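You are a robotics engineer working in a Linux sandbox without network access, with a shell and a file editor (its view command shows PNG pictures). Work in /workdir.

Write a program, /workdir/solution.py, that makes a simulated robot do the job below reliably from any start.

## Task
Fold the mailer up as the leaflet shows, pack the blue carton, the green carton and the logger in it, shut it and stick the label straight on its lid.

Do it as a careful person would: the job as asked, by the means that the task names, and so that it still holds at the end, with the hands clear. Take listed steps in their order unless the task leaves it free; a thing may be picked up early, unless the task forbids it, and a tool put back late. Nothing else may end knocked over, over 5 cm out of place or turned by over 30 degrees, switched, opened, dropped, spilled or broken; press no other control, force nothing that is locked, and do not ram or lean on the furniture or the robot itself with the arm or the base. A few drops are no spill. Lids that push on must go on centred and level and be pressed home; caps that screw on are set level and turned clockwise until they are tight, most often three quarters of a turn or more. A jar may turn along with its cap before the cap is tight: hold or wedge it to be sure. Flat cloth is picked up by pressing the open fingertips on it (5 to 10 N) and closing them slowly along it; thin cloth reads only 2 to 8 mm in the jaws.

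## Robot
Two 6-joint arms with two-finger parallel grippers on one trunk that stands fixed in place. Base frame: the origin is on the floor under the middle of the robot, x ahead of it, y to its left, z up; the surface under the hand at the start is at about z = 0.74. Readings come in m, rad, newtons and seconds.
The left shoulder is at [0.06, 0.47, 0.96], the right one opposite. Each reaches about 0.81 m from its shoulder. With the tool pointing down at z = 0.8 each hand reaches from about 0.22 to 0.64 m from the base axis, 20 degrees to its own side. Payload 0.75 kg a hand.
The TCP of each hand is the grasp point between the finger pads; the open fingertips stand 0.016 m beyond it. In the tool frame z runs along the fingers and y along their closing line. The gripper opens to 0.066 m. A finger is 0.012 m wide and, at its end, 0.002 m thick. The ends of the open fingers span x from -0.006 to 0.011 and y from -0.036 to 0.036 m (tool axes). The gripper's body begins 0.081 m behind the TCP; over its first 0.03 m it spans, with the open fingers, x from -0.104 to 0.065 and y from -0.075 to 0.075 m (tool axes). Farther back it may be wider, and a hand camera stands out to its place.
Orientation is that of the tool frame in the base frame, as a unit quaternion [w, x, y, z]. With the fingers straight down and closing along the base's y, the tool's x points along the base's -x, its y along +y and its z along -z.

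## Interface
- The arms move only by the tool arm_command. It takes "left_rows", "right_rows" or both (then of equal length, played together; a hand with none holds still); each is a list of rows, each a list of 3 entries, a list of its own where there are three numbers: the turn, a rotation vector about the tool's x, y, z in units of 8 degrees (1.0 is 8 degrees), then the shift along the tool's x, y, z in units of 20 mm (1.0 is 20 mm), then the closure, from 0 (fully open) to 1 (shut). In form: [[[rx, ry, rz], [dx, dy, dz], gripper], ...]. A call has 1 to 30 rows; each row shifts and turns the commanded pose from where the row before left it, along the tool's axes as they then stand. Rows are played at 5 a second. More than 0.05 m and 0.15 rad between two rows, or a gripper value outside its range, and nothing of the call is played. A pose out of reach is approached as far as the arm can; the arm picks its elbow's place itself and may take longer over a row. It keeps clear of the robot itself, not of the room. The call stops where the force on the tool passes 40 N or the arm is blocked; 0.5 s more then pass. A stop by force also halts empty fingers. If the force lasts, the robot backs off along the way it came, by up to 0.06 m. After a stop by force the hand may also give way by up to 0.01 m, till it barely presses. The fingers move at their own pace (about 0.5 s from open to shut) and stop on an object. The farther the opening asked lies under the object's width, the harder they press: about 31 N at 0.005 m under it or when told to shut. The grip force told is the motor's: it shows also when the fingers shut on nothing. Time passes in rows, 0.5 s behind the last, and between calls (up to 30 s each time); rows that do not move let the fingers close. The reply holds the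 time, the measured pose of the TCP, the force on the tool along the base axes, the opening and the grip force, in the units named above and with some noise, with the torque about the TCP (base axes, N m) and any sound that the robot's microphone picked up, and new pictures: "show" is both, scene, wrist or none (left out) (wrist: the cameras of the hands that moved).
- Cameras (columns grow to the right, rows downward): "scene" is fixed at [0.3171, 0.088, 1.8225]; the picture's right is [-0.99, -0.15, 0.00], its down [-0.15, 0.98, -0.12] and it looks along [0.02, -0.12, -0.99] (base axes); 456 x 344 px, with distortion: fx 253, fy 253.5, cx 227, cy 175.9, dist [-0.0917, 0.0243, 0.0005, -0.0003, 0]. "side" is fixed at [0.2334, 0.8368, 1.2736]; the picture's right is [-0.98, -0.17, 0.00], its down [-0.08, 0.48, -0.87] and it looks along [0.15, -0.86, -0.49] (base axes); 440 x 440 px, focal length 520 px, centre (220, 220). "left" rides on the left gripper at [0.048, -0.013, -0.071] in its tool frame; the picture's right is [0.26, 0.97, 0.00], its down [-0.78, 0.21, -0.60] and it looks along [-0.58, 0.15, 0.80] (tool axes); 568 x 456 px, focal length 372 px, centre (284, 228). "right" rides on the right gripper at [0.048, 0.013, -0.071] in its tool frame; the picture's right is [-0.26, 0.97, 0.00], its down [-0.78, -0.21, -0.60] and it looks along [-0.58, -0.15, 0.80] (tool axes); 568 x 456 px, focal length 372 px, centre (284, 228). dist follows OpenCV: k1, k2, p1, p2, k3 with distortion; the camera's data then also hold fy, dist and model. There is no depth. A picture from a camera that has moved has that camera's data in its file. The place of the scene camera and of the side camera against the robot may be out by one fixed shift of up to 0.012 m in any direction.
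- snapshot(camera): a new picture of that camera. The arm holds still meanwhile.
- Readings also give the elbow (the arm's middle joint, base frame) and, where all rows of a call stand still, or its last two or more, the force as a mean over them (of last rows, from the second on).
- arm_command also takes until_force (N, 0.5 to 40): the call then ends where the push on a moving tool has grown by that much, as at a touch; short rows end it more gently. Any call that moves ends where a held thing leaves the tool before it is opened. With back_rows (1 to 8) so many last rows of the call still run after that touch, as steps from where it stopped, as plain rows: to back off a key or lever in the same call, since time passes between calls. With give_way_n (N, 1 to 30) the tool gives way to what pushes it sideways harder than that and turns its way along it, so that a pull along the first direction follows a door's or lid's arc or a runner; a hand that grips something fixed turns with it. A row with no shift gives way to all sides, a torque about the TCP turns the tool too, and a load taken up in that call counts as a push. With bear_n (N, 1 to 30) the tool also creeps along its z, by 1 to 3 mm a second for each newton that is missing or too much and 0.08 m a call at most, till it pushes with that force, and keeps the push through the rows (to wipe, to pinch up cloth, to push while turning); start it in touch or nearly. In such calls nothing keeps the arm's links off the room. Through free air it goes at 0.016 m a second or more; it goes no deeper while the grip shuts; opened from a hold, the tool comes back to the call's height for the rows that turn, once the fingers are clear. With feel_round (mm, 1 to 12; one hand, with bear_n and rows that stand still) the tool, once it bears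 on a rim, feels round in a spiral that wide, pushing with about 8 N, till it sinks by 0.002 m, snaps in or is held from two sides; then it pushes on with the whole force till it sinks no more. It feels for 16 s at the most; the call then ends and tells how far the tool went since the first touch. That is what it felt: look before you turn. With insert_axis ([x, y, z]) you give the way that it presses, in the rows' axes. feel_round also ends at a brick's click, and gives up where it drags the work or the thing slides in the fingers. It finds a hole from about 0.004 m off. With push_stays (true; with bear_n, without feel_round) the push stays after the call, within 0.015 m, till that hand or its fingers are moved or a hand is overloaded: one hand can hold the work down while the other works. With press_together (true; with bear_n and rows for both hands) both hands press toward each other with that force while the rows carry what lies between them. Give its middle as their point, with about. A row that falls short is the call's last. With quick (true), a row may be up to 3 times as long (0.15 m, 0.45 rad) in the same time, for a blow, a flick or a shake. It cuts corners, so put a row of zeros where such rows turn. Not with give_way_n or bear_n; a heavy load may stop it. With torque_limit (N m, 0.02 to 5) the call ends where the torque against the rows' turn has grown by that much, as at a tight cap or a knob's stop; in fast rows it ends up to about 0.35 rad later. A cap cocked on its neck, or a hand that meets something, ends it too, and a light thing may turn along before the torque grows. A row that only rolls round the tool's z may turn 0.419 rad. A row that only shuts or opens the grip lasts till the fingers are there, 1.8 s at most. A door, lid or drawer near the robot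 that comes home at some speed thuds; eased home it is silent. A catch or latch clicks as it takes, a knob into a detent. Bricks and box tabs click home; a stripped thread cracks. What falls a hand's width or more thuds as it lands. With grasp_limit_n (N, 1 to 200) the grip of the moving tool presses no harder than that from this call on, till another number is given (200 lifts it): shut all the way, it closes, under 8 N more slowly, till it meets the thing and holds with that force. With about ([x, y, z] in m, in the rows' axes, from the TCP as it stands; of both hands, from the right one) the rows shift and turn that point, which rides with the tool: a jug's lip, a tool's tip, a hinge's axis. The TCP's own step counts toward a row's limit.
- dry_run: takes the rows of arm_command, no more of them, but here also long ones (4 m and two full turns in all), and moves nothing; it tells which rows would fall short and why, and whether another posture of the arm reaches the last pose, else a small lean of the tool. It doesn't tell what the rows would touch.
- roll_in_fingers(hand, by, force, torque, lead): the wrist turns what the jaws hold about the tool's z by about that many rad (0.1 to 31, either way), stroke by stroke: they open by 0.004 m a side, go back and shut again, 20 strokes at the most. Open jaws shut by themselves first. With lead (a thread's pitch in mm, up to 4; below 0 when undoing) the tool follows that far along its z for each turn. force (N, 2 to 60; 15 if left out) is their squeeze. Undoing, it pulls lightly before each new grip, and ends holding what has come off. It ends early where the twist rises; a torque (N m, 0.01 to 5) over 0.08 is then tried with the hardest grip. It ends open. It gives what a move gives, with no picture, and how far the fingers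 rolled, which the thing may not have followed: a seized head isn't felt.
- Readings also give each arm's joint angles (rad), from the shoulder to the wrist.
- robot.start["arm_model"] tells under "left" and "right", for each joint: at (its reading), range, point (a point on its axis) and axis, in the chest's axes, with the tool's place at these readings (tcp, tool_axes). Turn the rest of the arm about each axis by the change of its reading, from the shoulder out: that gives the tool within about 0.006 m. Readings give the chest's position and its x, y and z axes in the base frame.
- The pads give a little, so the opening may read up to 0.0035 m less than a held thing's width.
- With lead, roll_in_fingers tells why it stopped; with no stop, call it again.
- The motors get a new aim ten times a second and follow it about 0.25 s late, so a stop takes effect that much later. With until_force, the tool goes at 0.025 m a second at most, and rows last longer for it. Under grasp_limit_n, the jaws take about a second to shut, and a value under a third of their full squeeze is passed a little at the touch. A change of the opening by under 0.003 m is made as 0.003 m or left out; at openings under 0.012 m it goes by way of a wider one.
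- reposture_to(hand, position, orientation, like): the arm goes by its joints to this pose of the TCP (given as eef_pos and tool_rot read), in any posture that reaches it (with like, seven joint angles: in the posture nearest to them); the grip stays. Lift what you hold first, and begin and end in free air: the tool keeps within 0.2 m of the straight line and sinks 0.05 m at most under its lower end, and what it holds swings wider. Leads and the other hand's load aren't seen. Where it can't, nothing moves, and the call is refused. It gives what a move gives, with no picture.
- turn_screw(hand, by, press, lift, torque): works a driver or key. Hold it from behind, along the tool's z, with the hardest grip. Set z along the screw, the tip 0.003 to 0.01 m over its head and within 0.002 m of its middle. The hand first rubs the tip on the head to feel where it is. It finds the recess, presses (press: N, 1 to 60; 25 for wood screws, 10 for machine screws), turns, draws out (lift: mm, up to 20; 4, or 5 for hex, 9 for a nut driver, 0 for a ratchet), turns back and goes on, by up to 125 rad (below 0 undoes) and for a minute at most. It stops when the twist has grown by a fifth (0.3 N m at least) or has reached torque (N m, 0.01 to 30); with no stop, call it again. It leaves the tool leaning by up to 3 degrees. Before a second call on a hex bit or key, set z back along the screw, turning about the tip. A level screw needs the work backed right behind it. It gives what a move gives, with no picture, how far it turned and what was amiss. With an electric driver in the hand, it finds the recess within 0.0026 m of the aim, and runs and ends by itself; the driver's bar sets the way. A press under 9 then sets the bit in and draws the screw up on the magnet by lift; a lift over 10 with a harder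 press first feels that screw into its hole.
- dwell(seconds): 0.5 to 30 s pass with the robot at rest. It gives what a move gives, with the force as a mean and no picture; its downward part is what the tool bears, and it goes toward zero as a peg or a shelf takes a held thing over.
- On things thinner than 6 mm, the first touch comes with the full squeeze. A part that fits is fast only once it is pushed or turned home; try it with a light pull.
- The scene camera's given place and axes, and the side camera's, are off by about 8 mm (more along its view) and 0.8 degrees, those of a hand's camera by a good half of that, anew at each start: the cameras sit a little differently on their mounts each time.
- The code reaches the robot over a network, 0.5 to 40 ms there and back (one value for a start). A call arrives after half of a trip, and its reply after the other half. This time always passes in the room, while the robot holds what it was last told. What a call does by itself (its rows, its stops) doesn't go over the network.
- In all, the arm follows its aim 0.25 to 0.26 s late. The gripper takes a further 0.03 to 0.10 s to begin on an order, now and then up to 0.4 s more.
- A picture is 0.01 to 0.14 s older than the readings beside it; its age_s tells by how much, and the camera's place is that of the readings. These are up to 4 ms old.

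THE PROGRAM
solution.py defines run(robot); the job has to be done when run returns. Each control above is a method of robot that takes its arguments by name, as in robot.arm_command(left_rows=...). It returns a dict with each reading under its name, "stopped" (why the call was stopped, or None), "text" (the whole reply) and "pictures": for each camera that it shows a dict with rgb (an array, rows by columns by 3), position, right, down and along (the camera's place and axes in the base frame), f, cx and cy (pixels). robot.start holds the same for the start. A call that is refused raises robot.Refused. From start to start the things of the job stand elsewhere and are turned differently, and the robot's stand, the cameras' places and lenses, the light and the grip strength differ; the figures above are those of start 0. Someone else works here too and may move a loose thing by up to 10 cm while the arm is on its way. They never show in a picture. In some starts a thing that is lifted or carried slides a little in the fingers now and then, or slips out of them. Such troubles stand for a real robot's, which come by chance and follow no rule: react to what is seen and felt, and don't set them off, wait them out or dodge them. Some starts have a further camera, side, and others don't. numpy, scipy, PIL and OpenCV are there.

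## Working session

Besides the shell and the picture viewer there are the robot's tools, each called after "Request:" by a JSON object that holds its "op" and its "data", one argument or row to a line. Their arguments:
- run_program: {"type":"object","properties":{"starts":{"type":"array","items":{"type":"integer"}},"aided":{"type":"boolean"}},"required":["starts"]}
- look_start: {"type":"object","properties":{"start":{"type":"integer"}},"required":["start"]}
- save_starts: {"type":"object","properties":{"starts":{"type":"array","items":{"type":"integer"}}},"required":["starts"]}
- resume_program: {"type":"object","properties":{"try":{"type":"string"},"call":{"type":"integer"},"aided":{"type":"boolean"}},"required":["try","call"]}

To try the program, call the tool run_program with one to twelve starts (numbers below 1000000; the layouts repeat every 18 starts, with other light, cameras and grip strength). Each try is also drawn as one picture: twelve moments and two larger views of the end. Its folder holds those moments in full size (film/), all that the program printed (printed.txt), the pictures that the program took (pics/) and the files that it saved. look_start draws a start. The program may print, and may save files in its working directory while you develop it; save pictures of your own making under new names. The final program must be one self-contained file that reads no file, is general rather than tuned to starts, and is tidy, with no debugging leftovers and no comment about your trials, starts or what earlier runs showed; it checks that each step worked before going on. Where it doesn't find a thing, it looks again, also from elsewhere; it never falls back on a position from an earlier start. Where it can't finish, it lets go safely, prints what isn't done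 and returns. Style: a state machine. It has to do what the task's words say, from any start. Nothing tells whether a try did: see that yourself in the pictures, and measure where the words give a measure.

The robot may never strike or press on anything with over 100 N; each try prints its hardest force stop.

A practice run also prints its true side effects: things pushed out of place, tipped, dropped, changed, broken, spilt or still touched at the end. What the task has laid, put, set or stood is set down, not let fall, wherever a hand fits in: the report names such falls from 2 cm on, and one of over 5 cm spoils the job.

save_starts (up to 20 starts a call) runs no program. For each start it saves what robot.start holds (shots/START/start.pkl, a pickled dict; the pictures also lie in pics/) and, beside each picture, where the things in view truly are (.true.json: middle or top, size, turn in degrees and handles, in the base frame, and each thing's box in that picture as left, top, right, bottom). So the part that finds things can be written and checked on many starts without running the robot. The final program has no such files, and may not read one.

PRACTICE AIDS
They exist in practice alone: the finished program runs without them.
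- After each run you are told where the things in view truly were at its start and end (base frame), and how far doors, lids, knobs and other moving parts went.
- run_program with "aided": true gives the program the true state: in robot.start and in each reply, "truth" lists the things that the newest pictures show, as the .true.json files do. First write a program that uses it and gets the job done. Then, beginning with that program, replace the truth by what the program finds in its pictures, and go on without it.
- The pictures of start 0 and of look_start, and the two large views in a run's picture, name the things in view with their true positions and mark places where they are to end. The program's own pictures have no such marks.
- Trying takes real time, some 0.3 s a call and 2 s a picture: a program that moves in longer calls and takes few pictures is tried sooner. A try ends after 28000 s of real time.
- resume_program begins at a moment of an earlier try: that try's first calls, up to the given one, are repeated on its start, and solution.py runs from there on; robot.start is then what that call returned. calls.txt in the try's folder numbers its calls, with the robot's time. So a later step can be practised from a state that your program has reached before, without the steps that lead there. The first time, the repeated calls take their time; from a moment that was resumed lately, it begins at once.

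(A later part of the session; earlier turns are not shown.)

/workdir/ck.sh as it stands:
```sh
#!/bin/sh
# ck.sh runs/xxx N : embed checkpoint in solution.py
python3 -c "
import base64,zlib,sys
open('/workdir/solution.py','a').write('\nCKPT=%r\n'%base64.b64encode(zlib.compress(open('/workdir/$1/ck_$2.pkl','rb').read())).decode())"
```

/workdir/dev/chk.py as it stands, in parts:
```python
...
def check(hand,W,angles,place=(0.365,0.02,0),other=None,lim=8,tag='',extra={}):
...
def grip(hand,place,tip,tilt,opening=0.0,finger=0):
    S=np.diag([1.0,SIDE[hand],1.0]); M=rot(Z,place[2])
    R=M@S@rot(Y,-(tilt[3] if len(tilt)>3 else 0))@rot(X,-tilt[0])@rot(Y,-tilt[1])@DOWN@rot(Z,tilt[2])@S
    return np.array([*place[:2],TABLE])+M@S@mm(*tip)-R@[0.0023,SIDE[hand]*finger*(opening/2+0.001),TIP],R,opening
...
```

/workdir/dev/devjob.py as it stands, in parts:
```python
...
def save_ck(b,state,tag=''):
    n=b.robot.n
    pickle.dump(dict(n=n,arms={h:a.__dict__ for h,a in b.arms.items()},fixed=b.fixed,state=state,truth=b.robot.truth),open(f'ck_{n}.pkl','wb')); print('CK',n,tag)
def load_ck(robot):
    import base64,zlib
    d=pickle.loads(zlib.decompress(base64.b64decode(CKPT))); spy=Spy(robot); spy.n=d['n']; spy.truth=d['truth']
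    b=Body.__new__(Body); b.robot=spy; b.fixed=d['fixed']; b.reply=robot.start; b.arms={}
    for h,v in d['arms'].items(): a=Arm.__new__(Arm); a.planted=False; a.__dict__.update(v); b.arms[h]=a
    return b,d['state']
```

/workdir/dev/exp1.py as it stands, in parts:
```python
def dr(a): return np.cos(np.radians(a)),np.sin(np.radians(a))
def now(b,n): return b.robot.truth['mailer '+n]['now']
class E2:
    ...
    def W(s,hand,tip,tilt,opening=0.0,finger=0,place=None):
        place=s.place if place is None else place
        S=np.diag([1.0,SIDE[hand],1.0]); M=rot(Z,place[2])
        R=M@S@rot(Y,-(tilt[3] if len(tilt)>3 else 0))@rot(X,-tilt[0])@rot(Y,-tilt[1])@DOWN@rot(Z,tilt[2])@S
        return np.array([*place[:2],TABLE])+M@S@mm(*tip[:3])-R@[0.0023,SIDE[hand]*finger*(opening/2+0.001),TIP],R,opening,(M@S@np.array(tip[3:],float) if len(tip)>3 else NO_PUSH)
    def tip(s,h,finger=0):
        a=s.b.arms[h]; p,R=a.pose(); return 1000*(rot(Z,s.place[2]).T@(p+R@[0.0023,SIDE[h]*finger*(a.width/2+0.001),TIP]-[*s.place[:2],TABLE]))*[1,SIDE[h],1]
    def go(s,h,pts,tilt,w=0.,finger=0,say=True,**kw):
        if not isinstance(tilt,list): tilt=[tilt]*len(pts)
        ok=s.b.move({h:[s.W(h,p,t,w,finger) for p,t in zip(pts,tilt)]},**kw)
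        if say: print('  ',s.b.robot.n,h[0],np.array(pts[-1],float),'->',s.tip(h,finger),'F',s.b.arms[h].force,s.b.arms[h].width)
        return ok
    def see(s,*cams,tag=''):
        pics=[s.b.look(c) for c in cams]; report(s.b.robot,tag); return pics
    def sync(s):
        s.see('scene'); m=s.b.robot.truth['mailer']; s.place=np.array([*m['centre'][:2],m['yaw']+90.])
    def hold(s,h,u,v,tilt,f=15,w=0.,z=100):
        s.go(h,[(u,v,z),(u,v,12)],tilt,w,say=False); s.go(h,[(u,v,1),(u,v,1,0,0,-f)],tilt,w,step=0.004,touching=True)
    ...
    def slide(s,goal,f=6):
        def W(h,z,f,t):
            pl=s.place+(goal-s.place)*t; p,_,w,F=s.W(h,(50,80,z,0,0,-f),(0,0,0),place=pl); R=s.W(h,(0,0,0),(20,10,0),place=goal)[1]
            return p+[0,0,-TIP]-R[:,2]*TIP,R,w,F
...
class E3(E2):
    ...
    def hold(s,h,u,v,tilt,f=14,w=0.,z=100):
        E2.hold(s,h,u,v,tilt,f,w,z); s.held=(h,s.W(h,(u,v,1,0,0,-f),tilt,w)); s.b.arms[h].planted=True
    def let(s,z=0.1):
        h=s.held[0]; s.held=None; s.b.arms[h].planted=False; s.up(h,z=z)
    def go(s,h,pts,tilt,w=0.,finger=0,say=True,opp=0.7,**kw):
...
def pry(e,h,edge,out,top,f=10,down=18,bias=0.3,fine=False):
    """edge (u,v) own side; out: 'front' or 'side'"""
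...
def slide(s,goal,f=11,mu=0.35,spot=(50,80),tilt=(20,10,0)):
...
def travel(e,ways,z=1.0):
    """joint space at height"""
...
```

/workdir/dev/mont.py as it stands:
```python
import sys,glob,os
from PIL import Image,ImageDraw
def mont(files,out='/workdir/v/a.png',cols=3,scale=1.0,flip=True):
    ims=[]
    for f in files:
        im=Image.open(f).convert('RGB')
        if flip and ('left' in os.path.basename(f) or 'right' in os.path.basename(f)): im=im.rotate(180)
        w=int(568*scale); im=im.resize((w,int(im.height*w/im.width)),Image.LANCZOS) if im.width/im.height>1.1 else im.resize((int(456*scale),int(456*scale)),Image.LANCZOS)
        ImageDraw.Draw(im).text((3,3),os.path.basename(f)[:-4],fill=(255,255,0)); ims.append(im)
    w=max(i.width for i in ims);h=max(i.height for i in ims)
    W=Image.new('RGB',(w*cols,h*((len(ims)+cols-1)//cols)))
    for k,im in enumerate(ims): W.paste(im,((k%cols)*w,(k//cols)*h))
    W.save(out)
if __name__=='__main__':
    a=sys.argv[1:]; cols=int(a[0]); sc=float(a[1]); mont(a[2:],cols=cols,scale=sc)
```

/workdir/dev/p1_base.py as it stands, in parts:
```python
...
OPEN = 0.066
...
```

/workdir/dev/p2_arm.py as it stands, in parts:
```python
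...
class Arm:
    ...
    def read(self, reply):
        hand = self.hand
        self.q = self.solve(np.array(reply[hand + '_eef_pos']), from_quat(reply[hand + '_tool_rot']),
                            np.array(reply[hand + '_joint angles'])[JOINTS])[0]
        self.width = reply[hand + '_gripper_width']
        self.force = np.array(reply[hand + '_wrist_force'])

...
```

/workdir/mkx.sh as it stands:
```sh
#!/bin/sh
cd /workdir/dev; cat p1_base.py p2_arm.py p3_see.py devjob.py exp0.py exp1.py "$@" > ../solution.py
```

View /workdir/v/a.png

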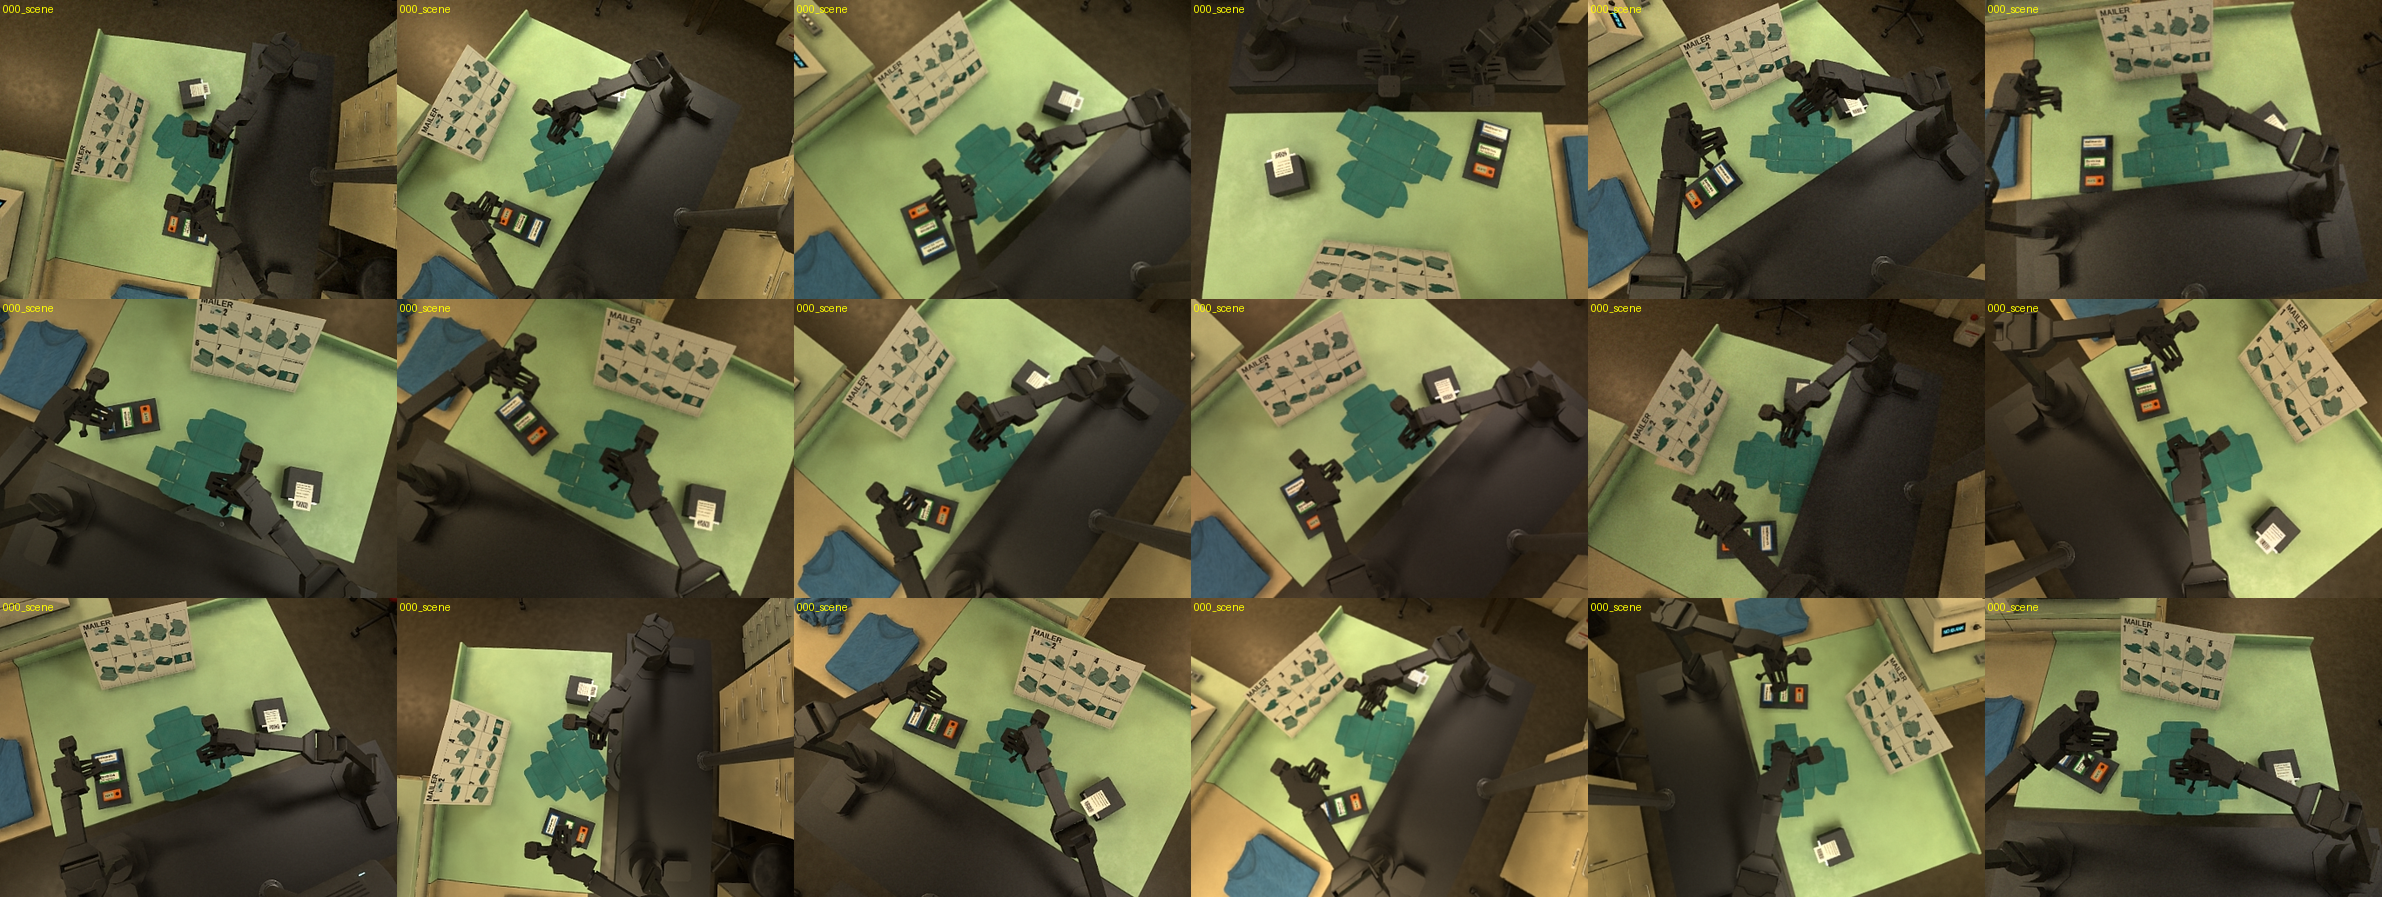

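```bash
cd /workdir && cat >> dev/exp1.py <<'E'
def bring(e,goal,tol=(0.006,0.008,2.5),**kw):
    goal=np.array(goal,float)
    for k in range(3):
        if (np.abs(e.place-goal)<tol).all(): return
        e.slide(goal,**kw)
E3.bring=bring
E
cat > dev/e15.py <<'E'
def run(robot):
    b,place=load_ck(robot); e=E3(b,place); e.sync()
    e.bring([0.335,0.03,18.])
    e.travel({'right':e.W('right',(15,90,150),(15,25,90))})
    pry(e,'left',(163,130),'side',20,f=9)
    e.hold('right',15,35,(15,25,90),14); e.sync(); save_ck(b,e.place)
    h='left'; r=115; w=OPEN; g=1; T=(55,0,0)
    e.go(h,[(54+r,150,70),(54+r,142,10)],T,w,g,say=False)
    e.go(h,[(54+r,140,0),(54+r,140,-1,0,0,-3)],T,w,g,step=0.002,touching=True); z0=e.tip(h,g)[2]
    e.go(h,[(54+r,140,z0+1),(54+r,105,z0+2)],T,w,g,step=0.006,touching=True); e.see(h)
    def arc(a,v=105): c,s=dr(a); return (54+r*c,v,1.4+r*s)
    for a in (10,20,40,60,78):
        e.go(h,[arc(a)],(55,0,0,0.45*a),w,g,touching=True,step=0.012); e.see(h,'scene')
    e.see('side')
    e.go(h,[arc(a) for a in (60,45,32)]+[arc(32,170)],[(55,0,0,0.45*a) for a in (60,45,32,32)],w,g); e.let(); e.see('side'); e.sync(); save_ck(b,e.place)
E
./mkx.sh e15.py && ./ck.sh runs/018_start17 30
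```

```text
(no output)
```

Request:
{"op": "resume_program", "data": {
  "try": "018_start17",
  "call": 30,
  "aided": true
}}

```text
start 17: the program ran to its end; ended at 106 s after 50 calls; force stops 0; side effects: none; picture: runs/028_start17/film.png
truly, at the start (base frame, m): mailer middle [0.34, 0.048, 0.741], turned -90.0 degrees; blue carton middle [0.439, 0.474, 0.763], turned -26.0 degrees; mailer inside top [0.344, 0.048, 0.743], turned -90.0 degrees; green carton middle [0.406, 0.407, 0.758], turned -26.0 degrees; logger middle [0.374, 0.342, 0.757], turned -26.0 degrees; label middle [0.359, -0.316, 0.815], turned -83.0 degrees; mailer front wall middle [0.258, 0.048, 0.741], turned to -0.0 degrees (shut 90.0, open 0.0); mailer right front ear middle [0.26, -0.068, 0.741], turned to -0.0 degrees (shut 90.0, open 0.0); mailer right outer wall middle [0.34, -0.075, 0.741], turned to -0.0 degrees (shut 90.0, open 0.0); mailer right wall top middle [0.34, -0.106, 0.741], turned to 0.0 degrees (shut 90.0, open 0.0); mailer back wall middle [0.421, 0.049, 0.741], turned to -0.0 degrees (shut 90.0, open 0.0); mailer right inner wall middle [0.34, -0.136, 0.741], turned to 0.0 degrees (shut 90.0, open 0.0); mailer right back ear middle [0.42, -0.067, 0.741], turned to 0.0 degrees (shut 90.0, open 0.0); mailer left front ear middle [0.259, 0.164, 0.741], turned to -0.0 degrees (shut 90.0, open 0.0); mailer left outer wall middle [0.339, 0.172, 0.741], turned to -0.0 degrees (shut 90.0, open 0.0); mailer left wall top middle [0.339, 0.203, 0.741], turned to 0.0 degrees (shut 90.0, open 0.0)
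truly, at the end (base frame, m): mailer middle [0.342, 0.027, 0.741], turned -73.0 degrees; blue carton middle [0.439, 0.474, 0.763], turned -26.0 degrees; mailer inside top [0.346, 0.028, 0.743], turned -73.0 degrees; green carton middle [0.406, 0.407, 0.758], turned -26.0 degrees; logger middle [0.374, 0.342, 0.757], turned -26.0 degrees; label middle [0.359, -0.316, 0.815], turned -83.0 degrees; mailer left lid wing middle [0.454, 0.169, 0.796], turned to 17.0 degrees (shut 90.0, open 0.0); mailer left back ear middle [0.383, 0.161, 0.753], turned to 0.3 degrees (shut 90.0, open 0.0); mailer back wall middle [0.418, 0.05, 0.754], turned to 26.7 degrees (shut 90.0, open 0.0); mailer right outer wall middle [0.378, -0.091, 0.742], turned to 0.1 degrees (shut 90.0, open 0.0); mailer right back ear middle [0.45, -0.062, 0.753], turned to 0.1 degrees (shut 90.0, open 0.0); mailer front wall middle [0.264, 0.004, 0.742], turned to 0.2 degrees (shut 90.0, open 0.0); mailer lid middle [0.486, 0.07, 0.79], turned to 0.7 degrees (shut 90.0, open 0.0); mailer right wall top middle [0.386, -0.121, 0.742], turned to -0.0 degrees (shut 90.0, open 0.0); mailer right front ear middle [0.299, -0.107, 0.742], turned to 0.0 degrees (shut 90.0, open 0.0); mailer right lid wing middle [0.516, -0.03, 0.791], turned to 0.3 degrees (shut 90.0, open 0.0)
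truly, parts that move: mailer front wall turns from 90 (shut) to 0 (open) degrees: -0 at the start, -0 to 0.2 on the way, 0.2 at the end; mailer right front ear turns from 90 (shut) to 0 (open) degrees: -0 at the start, -0 to -0 on the way, 0 at the end; mailer right outer wall turns from 90 (shut) to 0 (open) degrees: -0 at the start, -0 to 0.1 on the way, 0.1 at the end; mailer right wall top turns from 90 (shut) to 0 (open) degrees: 0 at the start, 0 to 0 on the way, -0 at the end; mailer back wall turns from 90 (shut) to 0 (open) degrees: -0 at the start, -0.1 to 66.6 on the way, 26.7 at the end; mailer right inner wall turns from 90 (shut) to 0 (open) degrees: 0 at the start, 0 to 0 on the way, -0 at the end; mailer right back ear turns from 90 (shut) to 0 (open) degrees: 0 at the start, 0 to 0.1 on the way, 0.1 at the end; mailer left front ear turns from 90 (shut) to 0 (open) degrees: -0 at the start, -0 to -0 on the way, 0 at the end
.3,  19.6]))]
[36]   | [0.349, 0.029, 0.742] 12.0 tilt 0
[(array([51.9, 83.1,  1.9]), array([ 9.1, -7.5,  7.9])), (array([53.7, 84. ,  2.4]), array([-0.5, -8.4, 18.6]))]
[41]   | [0.34, 0.029, 0.742] 18.0 tilt 0
   44 down in [164.1  66.7   1.3] out [164.3 133.9  -1.8] F [ 6.4 -5.8 24.7] M0.94 w65.3 0.1
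   45 2.4 in [164.1  66.7   1.3] out [164.3 133.8  -1.8] F [ 0.7 -1.4 23.9] M0.45 w65.1 0.0
   46 2.1 in [164.   66.9   0.8] out [164.3 133.8  -1.8] F [-2.2  1.8 20.7] M-0.17 w65.0 0.1
   47 shut in [163.8  68.6   0.7] out [163.5 130.1  -1.6] F [-4.1  2.2 20.9] M-0.85 w59.5 8.4
   48 (1, 2, 4, 7, 10.0, 20) in [163.6  68.5   0.1] out [163.5 125.5  18.4] F [-13.8  11.1  25.4] M-0.63 w57.8 6.6
[49]  Lwing=27 | [0.34, 0.03, 0.742] 18.0 tilt 0
[52]  Lwing=8 | [0.341, 0.026, 0.742] 17.0 tilt 0
[53]  Lwing=8 | [0.341, 0.026, 0.742] 17.0 tilt 0
   55 r [ 15.  35.   1.   0.   0. -14.] -> [14.7 33.   4.2] F [ 1.6  3.6 19.9] w0.0
[56]  Lwing=8 | [0.342, 0.027, 0.741] 17.0 tilt 0
CK 56 
   58 l [169. 140.  -1.   0.   0.  -3.] -> [169.5 139.4  -0.6] F [-2.1  3.3 10.5] w65.0 | H [13.5 33.8  4.1] [ 1.8  3.7 19.9]
   59 l [169.  105.    1.4] -> [171.5 104.9   0.5] F [-6.8  4.9  3.7] w65.8 | H [13.4 33.9  4.1] [ 0.7  2.1 21.1]
[60]  back=1 Lwing=16 | [0.342, 0.027, 0.741] 17.0 tilt 0
   61 l [167.3 105.   21.4] -> [167.7 104.6  19.4] F [ 8.  -1.9 -8.8] w65.8 | H [13.4 33.9  4.1] [ 0.8  2.7 21.9]
[63]  back=8 Lwing=21 lid=3 | [0.342, 0.027, 0.741] 17.0 tilt 0
   64 l [162.1 105.   40.7] -> [162.3 104.7  37.2] F [ 8.7 -3.1 -9.3] w66.0 | H [13.4 33.9  4.1] [ 1.1  2.6 21.5]
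[66]  back=13 Lwing=27 lid=6 | [0.342, 0.027, 0.741] 17.0 tilt 0
   67 l [142.1 105.   75.3] -> [143.2 106.8  71. ] F [  7.7  -1.5 -10.1] w66.0 | H [13.4 33.9  4.1] [ 0.9  2.9 21.8]
[69]  back=30 Lwing=32 lid=7 | [0.342, 0.027, 0.741] 17.0 tilt 0
   70 l [111.5 105.  101. ] -> [114.7 108.   96.4] F [ 7.  -3.3 -9.4] w66.0 | H [13.3 33.9  4.1] [ 1.6  2.7 21.8]
[72]  back=49 Lwing=34 lid=7 | [0.342, 0.027, 0.741] 17.0 tilt 0
   73 l [ 77.9 105.  113.9] -> [ 83.  108.4 109.5] F [ 7.8 -2.5 -8.4] w66.0 | H [13.3 33.9  4.1] [ 1.5  3.  22.2]
[75]  back=67 Lwing=37 lid=7 | [0.342, 0.027, 0.741] 17.0 tilt 0
[76]  back=67 Lwing=37 lid=7 | [0.342, 0.027, 0.741] 17.0 tilt 0
   77 l [151.5 170.   62.3] -> [152.  168.3  62.5] F [ 5.9 -1.6 -6.1] w65.7 | H [13.3 34.   4.1] [ 0.9  2.9 21.1]
[79]  back=27 Lwing=17 lid=1 | [0.342, 0.027, 0.741] 17.0 tilt 0
[80]  back=27 Lwing=17 lid=1 | [0.342, 0.027, 0.741] 17.0 tilt 0
CK 80
```

```bash
cd /workdir && ls runs/028_start17/pics | tr '\n' ' '; python3 dev/mont.py 3 0.9 runs/028_start17/pics/*left* runs/028_start17/pics/*side*
```

```text
041_scene.json 041_scene.png 042_scene.json 042_scene.png 048_scene.json 048_scene.png 054_scene.json 054_scene.png 065_left.json 065_left.png 068_left.json 068_left.png 069_scene.json 069_scene.png 072_scene.json 072_scene.png 077_left.json 077_left.png 079_left.json 079_left.png 080_scene.json 080_scene.png 082_left.json 082_left.png 083_scene.json 083_scene.png 085_left.json 085_left.png 086_scene.json 086_scene.png 088_left.json 088_left.png 089_scene.json 089_scene.png 091_left.json 091_left.png 092_scene.json 092_scene.png 093_side.json 093_side.png 096_side.json 096_side.png 097_scene.json 097_scene.png Traceback (most recent call last):
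  File "/workdir/dev/mont.py", line 15, in <module>
    a=sys.argv[1:]; cols=int(a[0]); sc=float(a[1]); mont(a[2:],cols=cols,scale=sc)
                                                    ~~~~^^^^^^^^^^^^^^^^^^^^^^^^^^
  File "/workdir/dev/mont.py", line 6, in mont
    im=Image.open(f).convert('RGB')
       ~~~~~~~~~~^^^
    raise UnidentifiedImageError(msg)
PIL.UnidentifiedImageError: cannot identify image file 'runs/028_start17/pics/065_left.json'
```

View /workdir/v/a.png

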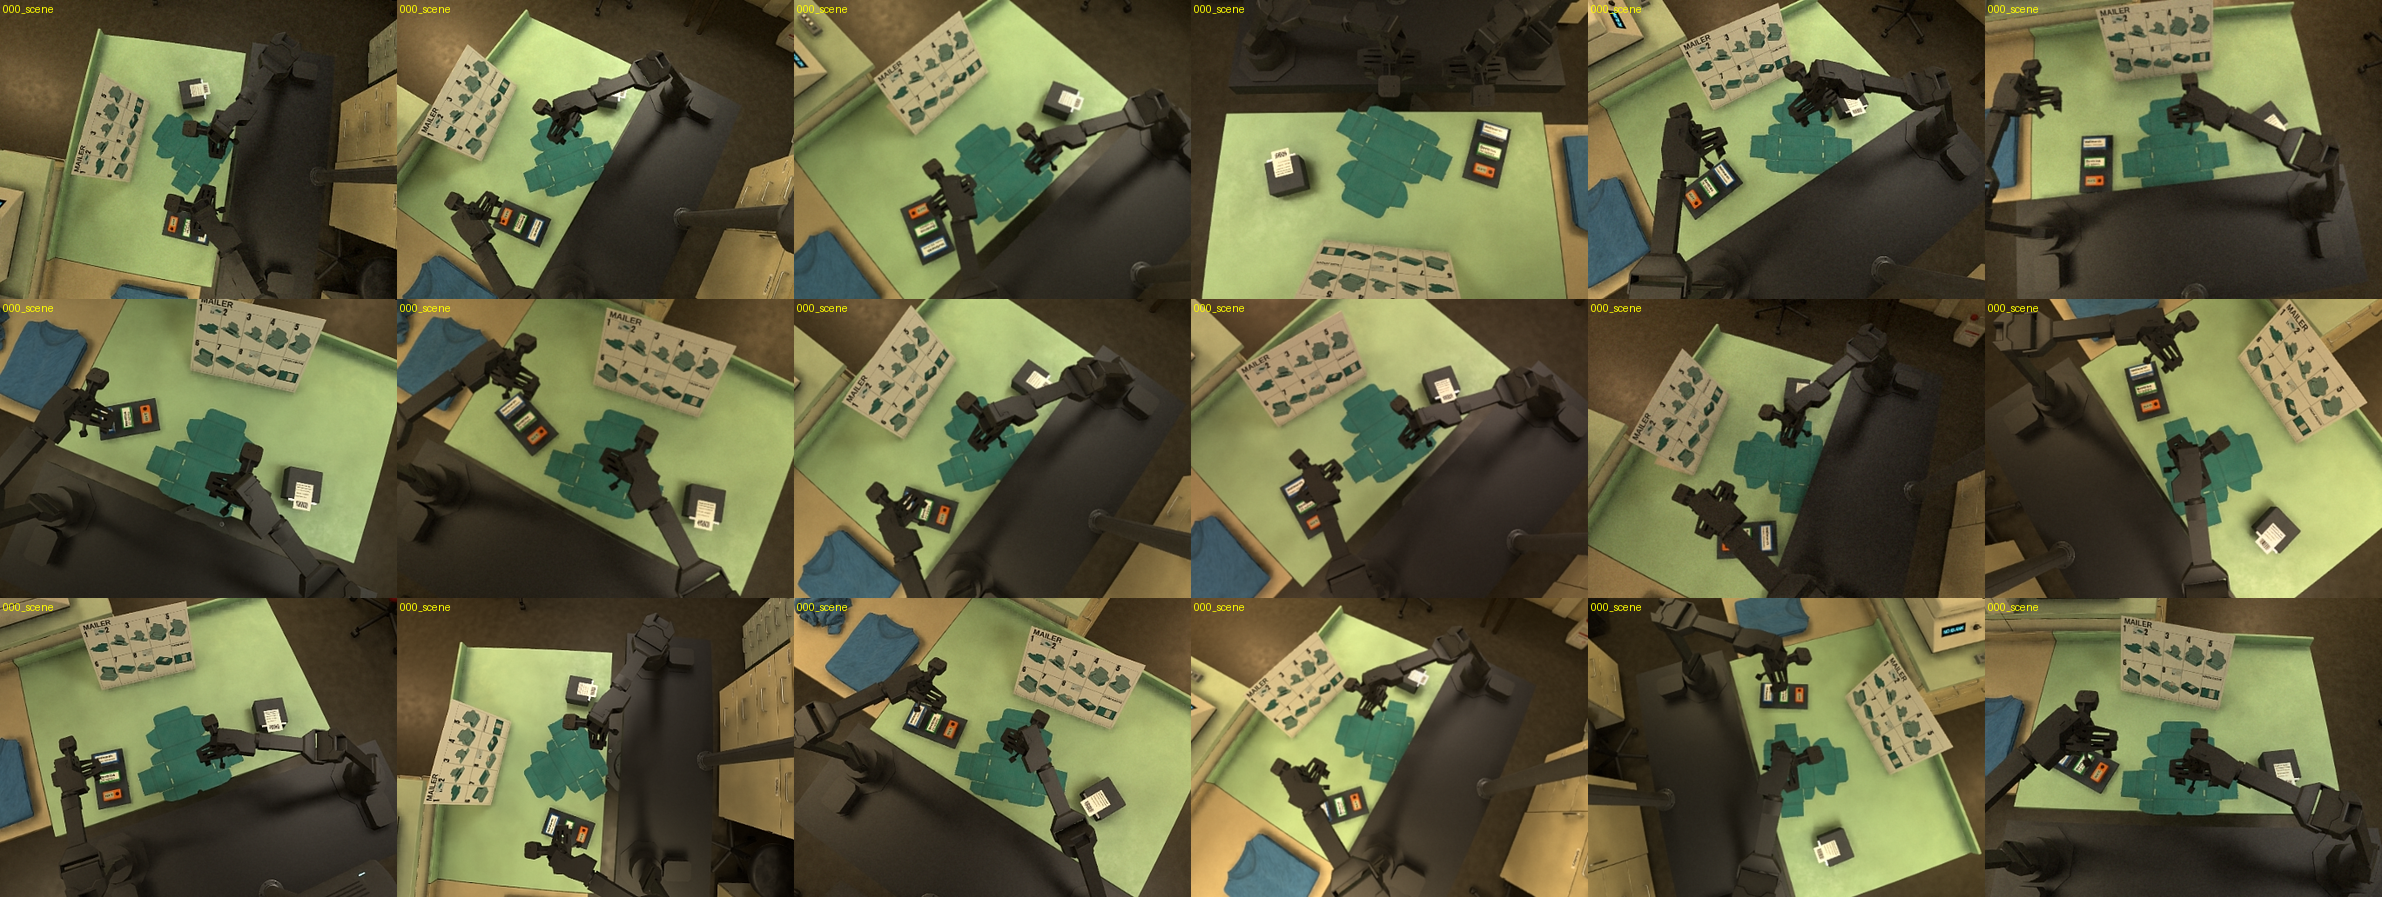

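```bash
cd /workdir && sed -i 's/mont(a\[2:\],/mont([f for f in a[2:] if f.endswith(".png")],/' dev/mont.py && python3 dev/mont.py 3 0.8 runs/028_start17/pics/{065,077,085,091}_left* runs/028_start17/pics/*side*
```

```text
(no output)
```

View /workdir/v/a.png

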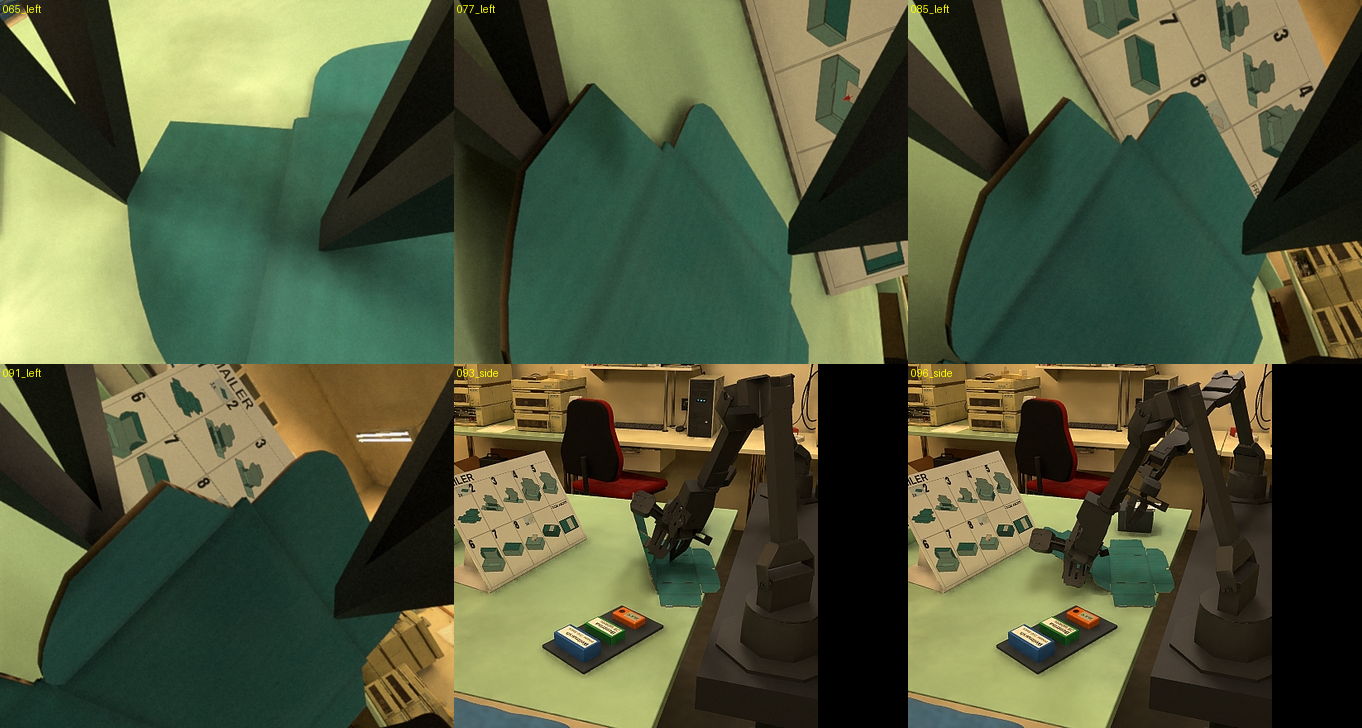

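```bash
cd /workdir && cat > dev/e16.py <<'E'
def run(robot):
    b,place=load_ck(robot); e=E3(b,place); e.sync()
    e.travel({'left':e.W('left',(0,80,150),(20,10,0)),'right':e.W('right',(0,80,150),(20,10,0))})
    e.bring([0.358,0.02,0.],spot=(0,85))
    e.travel({'left':e.W('left',(-10,197,100),(25,0,90),OPEN),'right':e.W('right',(150,190,120),(50,0,0))})
    e.hold('left',-10,197,(25,0,90),20,OPEN); e.sync(); save_ck(b,e.place)
    h='right'; a0=now(b,'back wall')
    def arc(a,v=104,n=8,r=112): c,s=dr(a); return (54+r*c+n*s,v,1.4+r*s-n*c)
    e.go(h,[arc(a0,150,25),arc(a0,104,25)],(50,0,0)); e.see('side')
    for a,L in ((50,50),(70,50),(90,50),(110,45),(130,40),(150,35),(165,30),(175,30)):
        e.go(h,[arc(a-10),arc(a)],(L,0,0),touching=True,step=0.012); e.see('side','scene')
    e.go(h,[arc(a) for a in (160,140,120,100,80,70)]+[arc(70,170)],[(L,0,0) for L in (30,35,45,50,50,50,50)]); e.let(); e.see('side'); e.sync(); save_ck(b,e.place)
E
./mkx.sh e16.py && ./ck.sh runs/028_start17 80
```

```text
(no output)
```

Request:
{"op": "resume_program", "data": {
  "try": "028_start17",
  "call": 80,
  "aided": true
}}

```text
start 17: the program ran to its end; ended at 156 s after 46 calls; force stops 0; side effects: none; picture: runs/029_start17/film.png
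truly, at the start (base frame, m): mailer middle [0.34, 0.048, 0.741], turned -90.0 degrees; blue carton middle [0.439, 0.474, 0.763], turned -26.0 degrees; mailer inside top [0.344, 0.048, 0.743], turned -90.0 degrees; green carton middle [0.406, 0.407, 0.758], turned -26.0 degrees; logger middle [0.374, 0.342, 0.757], turned -26.0 degrees; label middle [0.359, -0.316, 0.815], turned -83.0 degrees; mailer front wall middle [0.258, 0.048, 0.741], turned to -0.0 degrees (shut 90.0, open 0.0); mailer right front ear middle [0.26, -0.068, 0.741], turned to -0.0 degrees (shut 90.0, open 0.0); mailer right outer wall middle [0.34, -0.075, 0.741], turned to -0.0 degrees (shut 90.0, open 0.0); mailer right wall top middle [0.34, -0.106, 0.741], turned to 0.0 degrees (shut 90.0, open 0.0); mailer back wall middle [0.421, 0.049, 0.741], turned to -0.0 degrees (shut 90.0, open 0.0); mailer right inner wall middle [0.34, -0.136, 0.741], turned to 0.0 degrees (shut 90.0, open 0.0); mailer right back ear middle [0.42, -0.067, 0.741], turned to 0.0 degrees (shut 90.0, open 0.0); mailer left front ear middle [0.259, 0.164, 0.741], turned to -0.0 degrees (shut 90.0, open 0.0); mailer left outer wall middle [0.339, 0.172, 0.741], turned to -0.0 degrees (shut 90.0, open 0.0); mailer left wall top middle [0.339, 0.203, 0.741], turned to 0.0 degrees (shut 90.0, open 0.0)
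truly, at the end (base frame, m): mailer middle [0.363, 0.019, 0.742], turned -87.0 degrees; blue carton middle [0.439, 0.474, 0.763], turned -26.0 degrees; mailer inside top [0.367, 0.02, 0.743], turned -87.0 degrees; green carton middle [0.406, 0.407, 0.758], turned -26.0 degrees; logger middle [0.374, 0.342, 0.757], turned -26.0 degrees; label middle [0.359, -0.316, 0.815], turned -83.0 degrees; mailer right lid wing middle [0.515, -0.077, 0.799], turned to 13.7 degrees (shut 90.0, open 0.0); mailer left inner wall middle [0.353, 0.204, 0.741], turned to 0.3 degrees (shut 90.0, open 0.0); mailer right back ear middle [0.446, -0.092, 0.754], turned to 0.1 degrees (shut 90.0, open 0.0); mailer left wall top middle [0.355, 0.174, 0.742], turned to -0.3 degrees (shut 90.0, open 0.0); mailer left outer wall middle [0.357, 0.143, 0.742], turned to -0.0 degrees (shut 90.0, open 0.0); mailer right inner wall middle [0.373, -0.165, 0.742], turned to 0.1 degrees (shut 90.0, open 0.0); mailer right wall top middle [0.371, -0.135, 0.742], turned to 0.0 degrees (shut 90.0, open 0.0); mailer left back ear middle [0.434, 0.139, 0.754], turned to -1.0 degrees (shut 90.0, open 0.0); mailer left front ear middle [0.277, 0.131, 0.742], turned to 1.1 degrees (shut 90.0, open 0.0); mailer right outer wall middle [0.37, -0.104, 0.742], turned to 0.1 degrees (shut 90.0, open 0.0)
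truly, parts that move: mailer front wall turns from 90 (shut) to 0 (open) degrees: -0 at the start, -0 to 0.2 on the way, 0.2 at the end; mailer right front ear turns from 90 (shut) to 0 (open) degrees: -0 at the start, -0 to -0 on the way, 0 at the end; mailer right outer wall turns from 90 (shut) to 0 (open) degrees: -0 at the start, -0 to 0.1 on the way, 0.1 at the end; mailer right wall top turns from 90 (shut) to 0 (open) degrees: 0 at the start, 0 to 0 on the way, 0 at the end; mailer back wall turns from 90 (shut) to 0 (open) degrees: -0 at the start, -0.1 to 66.6 on the way, 43.2 at the end; mailer right inner wall turns from 90 (shut) to 0 (open) degrees: 0 at the start, 0 to 0.1 on the way, 0.1 at the end; mailer right back ear turns from 90 (shut) to 0 (open) degrees: 0 at the start, 0 to 0.1 on the way, 0.1 at the end; mailer left front ear turns from 90 (shut) to 0 (open) degrees: -0 at the start, -0 to 3.8 on the way, 1.1 at the end
[81]  back=27 Lwing=17 lid=1 | [0.342, 0.027, 0.741] 17.0 tilt 0
[(array([-8.1, 78.4,  1.6]), array([-13.5,   8.1,  19.8])), (array([ 1.2, 89.9,  2.9]), array([ 7.6,  5.3, 10. ]))]
[87]  Lwing=17 | [0.357, 0.015, 0.742] 4.0 tilt 0
[(array([-5.8, 78.1,  1.7]), array([-8.5,  1.5, 16.7])), (array([ 5. , 88.5,  2.9]), array([-0.1, -9. , 22.2]))]
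[92]   | [0.361, 0.02, 0.741] 2.0 tilt 0
   95 l [-10. 197.   1.   0.   0. -20.] -> [ -8.3 196.9   4.4] F [ 1.7  2.9 34.6] w65.8
[96]  Lwing=17 | [0.361, 0.019, 0.742] 3.0 tilt 0
CK 96 
   97 r [165.3 104.   29.4] -> [176.1 120.5  27.2] F [-11.3  -9.8   4. ] w0.0 | H [ -4.5 198.4   4.2] [-3.4  2.8 35. ]
[98]  back=22 Lfear=2 Louter=2 Rwing=-6 | [0.365, 0.02, 0.745] 4.0 tilt 2
   99 r [132.1 104.   82.1] -> [143.7 114.6  84.6] F [13.6  2.2 -4.4] w0.0 | H [ -4.4 198.4   4.2] [-4.7  3.9 34. ]
[101]  back=43 Lfear=4 Louter=4 lid=2 Rwing=11 | [0.365, 0.02, 0.749] 4.0 tilt 5
   102 r [ 99.8 104.  103.9] -> [108.1 109.7 106.3] F [12.8  2.3 -3.9] w0.0 | H [ -4.5 198.4   4.2] [-4.8  4.1 33.7]
[104]  Lbear=-2 Lfear=4 Louter=4 lid=5 Rwing=25 | [0.365, 0.02, 0.75] 4.0 tilt 5
   105 r [ 62.  104.  113.4] -> [ 66.5 106.  114.6] F [11.7  5.1 -4.8] w0.0 | H [ -4.5 198.4   4.3] [-4.4  2.3 35.3]
[107]  Lbear=-4 Lfear=4 Louter=4 lid=6 Rwing=35 | [0.364, 0.02, 0.75] 3.0 tilt 5
   108 r [ 23.2 104.  109.4] -> [ 19.7 100.2 109.3] F [ 8.2  5.7 -4.6] w0.0 | H [ -4.5 198.3   4.3] [-4.2  2.5 34.4]
[110]  Lbear=-1 Lfear=1 Rwing=14 | [0.364, 0.02, 0.742] 3.0 tilt 0
   111 r [-11.9 104.   92.3] -> [-14.9 100.3  93.3] F [ 7.9  6.  -4.3] w0.0 | H [ -4.5 198.3   4.3] [-4.1  3.3 34. ]
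[113]  Lbear=-1 Lfear=1 | [0.364, 0.02, 0.742] 3.0 tilt 0
   114 r [-39.  104.   64.3] -> [-41.7 100.9  64.3] F [2.5 0.2 4.1] w0.0 | H [ -4.5 198.3   4.3] [-3.6  2.8 33.8]
[116]  Lbear=-1 Lfear=1 | [0.364, 0.02, 0.742] 3.0 tilt 0
   117 r [-52.1 104.   38.1] -> [-55.1 101.1  38.7] F [1.1 1.  3. ] w0.0 | H [ -4.5 198.3   4.3] [-3.8  2.4 34.3]
[119]  Lbear=-1 Lfear=1 | [0.364, 0.02, 0.742] 3.0 tilt 0
   120 r [-56.9 104.   19.1] -> [-59.7 100.7  19.8] F [2.4 1.1 3.4] w0.0 | H [ -4.5 198.3   4.3] [-4.1  2.8 33.1]
[122]  Lbear=-1 Lfear=1 | [0.364, 0.02, 0.742] 3.0 tilt 0
   123 r [ 99.8 170.  103.9] -> [ 97.2 165.6 104.9] F [10.2  3.7 -5. ] w0.0 | H [ -4.5 198.3   4.3] [-3.2  4.6 35.7]
[125]  Lbear=-1 Lfear=1 Rwing=14 | [0.363, 0.019, 0.742] 3.0 tilt 0
[126]  Lbear=-1 Lfear=1 Rwing=14 | [0.363, 0.019, 0.742] 3.0 tilt 0
CK 126
```

```bash
cd /workdir && cat > dev/t17.py <<'E'
exec(open('/workdir/dev/chk.py').read())
pl=(0.36,0.02,0)
H=grip('left',pl,(-10,190,3),(20,0,90),OPEN)
for name,spin in (('s0',0),('s90',90)):
  print(name)
  for th,ph,r,L,sw in ((27,13,178,62,0),(40,33,178,60,0),(60,55,178,58,0),(90,88,178,55,0),(120,120,170,45,-5),(150,152,155,30,-10),(168,172,145,25,-10)):
    c,s=dr(ph); check('right',grip('right',pl,(54+r*c,52,1.4+r*s),(L,0,spin,sw)),{'back':th,'lid':5},pl,H,tag=str(th),lim=15)
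for th in (120,150,170): check('left',H,{'back':th,'lid':5,'left wing':17},pl,lim=15)
E
python3 dev/t17.py
```

```text
s0
27 r reach 0.589 MISS 35 q [ 1.2  1.  -0.2] low 21  tuck:6[f+1 z-32 @232,-80] Rwing:4[cam z-67 @190,-130]
40 r reach 0.565  q [ 1.2  1.  -0.2] low 82  tuck:-3[f+1 z-24 @247,-78]
60 r reach 0.526  q [ 1.2  0.9 -0.2]   tuck:-1[f+1 z-20 @255,-73]
90 r reach 0.454  q [ 1.2  0.8 -0.2]   lid:14[f-1 z30 @214,-48] tuck:6[f-1 z-12 @241,-80]
120 r reach 0.411  q [1.1 0.7 0. ]   lid:9[f+1 z25 @214,-52] tuck:3[f-1 z16 @226,-56]
150 r reach 0.417  q [0.8 0.6 0.4]   lid:-0[f-1 z15 @214,-54] tuck:0[f-1 z15 @214,-55]
168 r reach 0.425  q [0.7 0.6 0.4] low 70  front:13[f-1 z29 @-79,-56] lid:-2[f-1 z10 @196,-57] tuck:8[f-1 z6 @214,-70]
s90
27 r reach 0.587 MISS 25 q [ 1.2  1.  -1.7] low 27  lid:10[f+1 z-31 @214,-84] tuck:4[f+1 z-29 @223,-80] Rwing:14[body z-67 @190,-130]
40 r reach 0.563  q [ 1.2  1.  -1.7] low 88  lid:13[f+1 z-17 @214,-84] tuck:-6[f+1 z-23 @241,-80]
60 r reach 0.525  q [ 1.2  0.9 -1.7]   lid:14[f+1 z-9 @214,-84] tuck:-5[f+1 z-21 @251,-77]
90 r reach 0.454  q [ 1.2  0.8 -1.8]   lid:13[f+1 z22 @214,-57] tuck:1[f+1 z-15 @250,-78]
120 r reach 0.411  q [ 1.1  0.7 -1.5]   lid:7[f-1 z23 @214,-55] tuck:3[f+1 z11 @226,-62]
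150 r reach 0.417  q [ 0.8  0.6 -1.2]   lid:-0[f+1 z14 @211,-57] tuck:1[f+1 z13 @214,-60]
168 r reach 0.426  q [ 0.7  0.6 -1.1] low 68 plate 21 front:13[f-1 z28 @-82,-59] lid:-2[f+1 z11 @202,-57] tuck:8[f+1 z6 @214,-69]
 l reach 0.346  q [ 0.7  0.5 -1.6] low 63  Linner:-1[f-1 z15 @-45,193]
 l reach 0.346  q [ 0.7  0.5 -1.6] low 63  Linner:-1[f-1 z15 @-45,193]
 l reach 0.346  q [ 0.7  0.5 -1.6] low 63  Linner:-1[f-1 z15 @-45,193]
```

```bash
cd /workdir && cat > dev/t17.py <<'E'
exec(open('/workdir/dev/chk.py').read())
for pl in ((0.355,0.02,-10),(0.355,0.08,-15)):
 H=grip('left',pl,(-10,190,3),(20,0,90),OPEN)
 for name,spin in (('s0',0),('s90',90)):
  print(name,pl)
  for th,ph,r,L,sw in ((27,14,178,62,15),(40,33,176,60,10),(60,55,174,58,5),(90,88,172,55,0),(168,172,145,25,-10)):
    c,s=dr(ph); check('right',grip('right',pl,(54+r*c,55,1.4+r*s),(L,0,spin,sw)),{'back':th,'lid':5},pl,H,tag=str(th),lim=15)
E
python3 dev/t17.py
```

```text
s0 (0.355, 0.02, -10)
27 r reach 0.505  q [ 1.7  0.7 -0.9] low 20  lid:9[f+1 z-30 @214,-84] tuck:6[f+1 z-27 @220,-80] Rwing:2[cam z-69 @190,-130]
40 r reach 0.488  q [ 1.5  0.7 -0.7] low 78  tuck:-4[f+1 z-21 @238,-80]
60 r reach 0.461  q [ 1.4  0.7 -0.4]   tuck:-3[f+1 z-21 @250,-78]
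90 r reach 0.411  q [ 1.4  0.6 -0.3]   lid:10[f-1 z23 @214,-55] tuck:5[f-1 z-13 @241,-80]
168 r reach 0.416  q [0.7 0.5 0.6] low 70 plate 7 front:13[f-1 z29 @-79,-59] lid:-2[f-1 z10 @196,-60] tuck:8[f-1 z6 @214,-73] Rwing:13[f-1 z-1 @175,-84]
s90 (0.355, 0.02, -10)
27 r reach 0.504  q [ 1.7  0.7 -2.5] low 23  lid:3[f+1 z-30 @212,-84] tuck:7[f+1 z-27 @215,-80] Rwing:6[f+1 z-48 @199,-106]
40 r reach 0.486  q [ 1.5  0.7 -2.2] low 82  lid:9[f+1 z-18 @214,-84] tuck:-5[f+1 z-20 @233,-80] Rwing:13[f+1 z-45 @194,-122]
60 r reach 0.460  q [ 1.4  0.7 -2. ]   lid:11[f+1 z-9 @214,-84] tuck:-6[f+1 z-19 @244,-79] Rwing:15[f+1 z-12 @204,-92]
90 r reach 0.411  q [ 1.4  0.6 -1.8]   lid:10[f+1 z15 @214,-64] tuck:0[f+1 z-16 @250,-78]
168 r reach 0.417  q [ 0.7  0.5 -0.9] low 68 plate 14 front:13[f-1 z28 @-82,-62] lid:-2[f+1 z11 @202,-60] tuck:8[f+1 z6 @214,-72]
s0 (0.355, 0.08, -15)
27 r reach 0.506  q [ 1.9  0.6 -0.9] low 20  lid:9[f+1 z-30 @214,-84] tuck:6[f+1 z-27 @220,-80] Rwing:2[cam z-69 @190,-130]
40 r reach 0.491  q [ 1.7  0.5 -0.7] low 78  tuck:-4[f+1 z-21 @238,-80]
60 r reach 0.470  q [ 1.5  0.5 -0.4]   tuck:-3[f+1 z-21 @250,-78]
90 r reach 0.435  q [ 1.4  0.4 -0.1]   lid:10[f-1 z23 @214,-55] tuck:5[f-1 z-13 @241,-80]
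168 r reach 0.470  q [0.5 0.5 1. ] low 70 plate -0 front:13[f-1 z29 @-79,-59] lid:-2[f-1 z10 @196,-60] tuck:8[f-1 z6 @214,-73] Rwing:13[f-1 z-1 @175,-84]
s90 (0.355, 0.08, -15)
27 r reach 0.505  q [ 1.9  0.6 -2.5] low 23  lid:3[f+1 z-30 @212,-84] tuck:7[f+1 z-27 @215,-80] Rwing:6[f+1 z-48 @199,-106]
40 r reach 0.490  q [ 1.7  0.5 -2.2] low 82  lid:9[f+1 z-18 @214,-84] tuck:-5[f+1 z-20 @233,-80] Rwing:13[f+1 z-45 @194,-122]
60 r reach 0.470  q [ 1.5  0.5 -1.9]   lid:11[f+1 z-9 @214,-84] tuck:-6[f+1 z-19 @244,-79] Rwing:15[f+1 z-12 @204,-92]
90 r reach 0.435  q [ 1.4  0.4 -1.7]   lid:10[f+1 z15 @214,-64] tuck:0[f+1 z-16 @250,-78]
168 r reach 0.472  q [ 0.5  0.5 -0.5] low 68 plate 11 front:13[f-1 z28 @-82,-62] lid:-2[f+1 z11 @202,-60] tuck:8[f+1 z6 @214,-72]
```

```bash
cd /workdir && cat > dev/e16.py <<'E'
def run(robot):
    b,place=load_ck(robot); e=E3(b,place); e.sync()
    e.travel({'left':e.W('left',(0,80,150),(20,10,0)),'right':e.W('right',(0,80,150),(20,10,0))})
    e.bring([0.36,0.02,-7.],spot=(0,85))
    def arc(a,v=55):
        r,L,sw=(np.interp(a,(15,60,90,120,150,175),t) for t in ((180,174,170,165,150,140),(62,58,55,45,30,25),(10,4,0,-5,-15,-20)))
        c,s=dr(a); return (54+r*c,v,1.4+r*s),(L,0,90,sw)
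    h='right'; a0=now(b,'back wall')-13
    p,t=arc(a0,130)
    e.travel({'left':e.W('left',(-10,190,100),(20,0,90),OPEN),'right':e.W('right',(p[0],p[1],120),t)})
    e.hold('left',-10,190,(20,0,90),16,OPEN); e.sync(); save_ck(b,e.place)
    def sweep(L,**k): P=[arc(*a) if isinstance(a,tuple) else arc(a) for a in L]; e.go(h,[p for p,t in P],[t for p,t in P],touching=True,step=0.015,**k)
    sweep([(a0,130),(a0,55)]); e.see('side')
    for a in (40,70,100,130,150,165,174):
        sweep([a-20,a-10,a] if a<140 else [a-6,a]); e.see('side','scene')
    sweep([165,150,135,120,105,90,75,65,(65,130)]); e.let(); e.see('side'); e.sync(); save_ck(b,e.place)
E
./mkx.sh e16.py && ./ck.sh runs/028_start17 80
```

```text
(no output)
```

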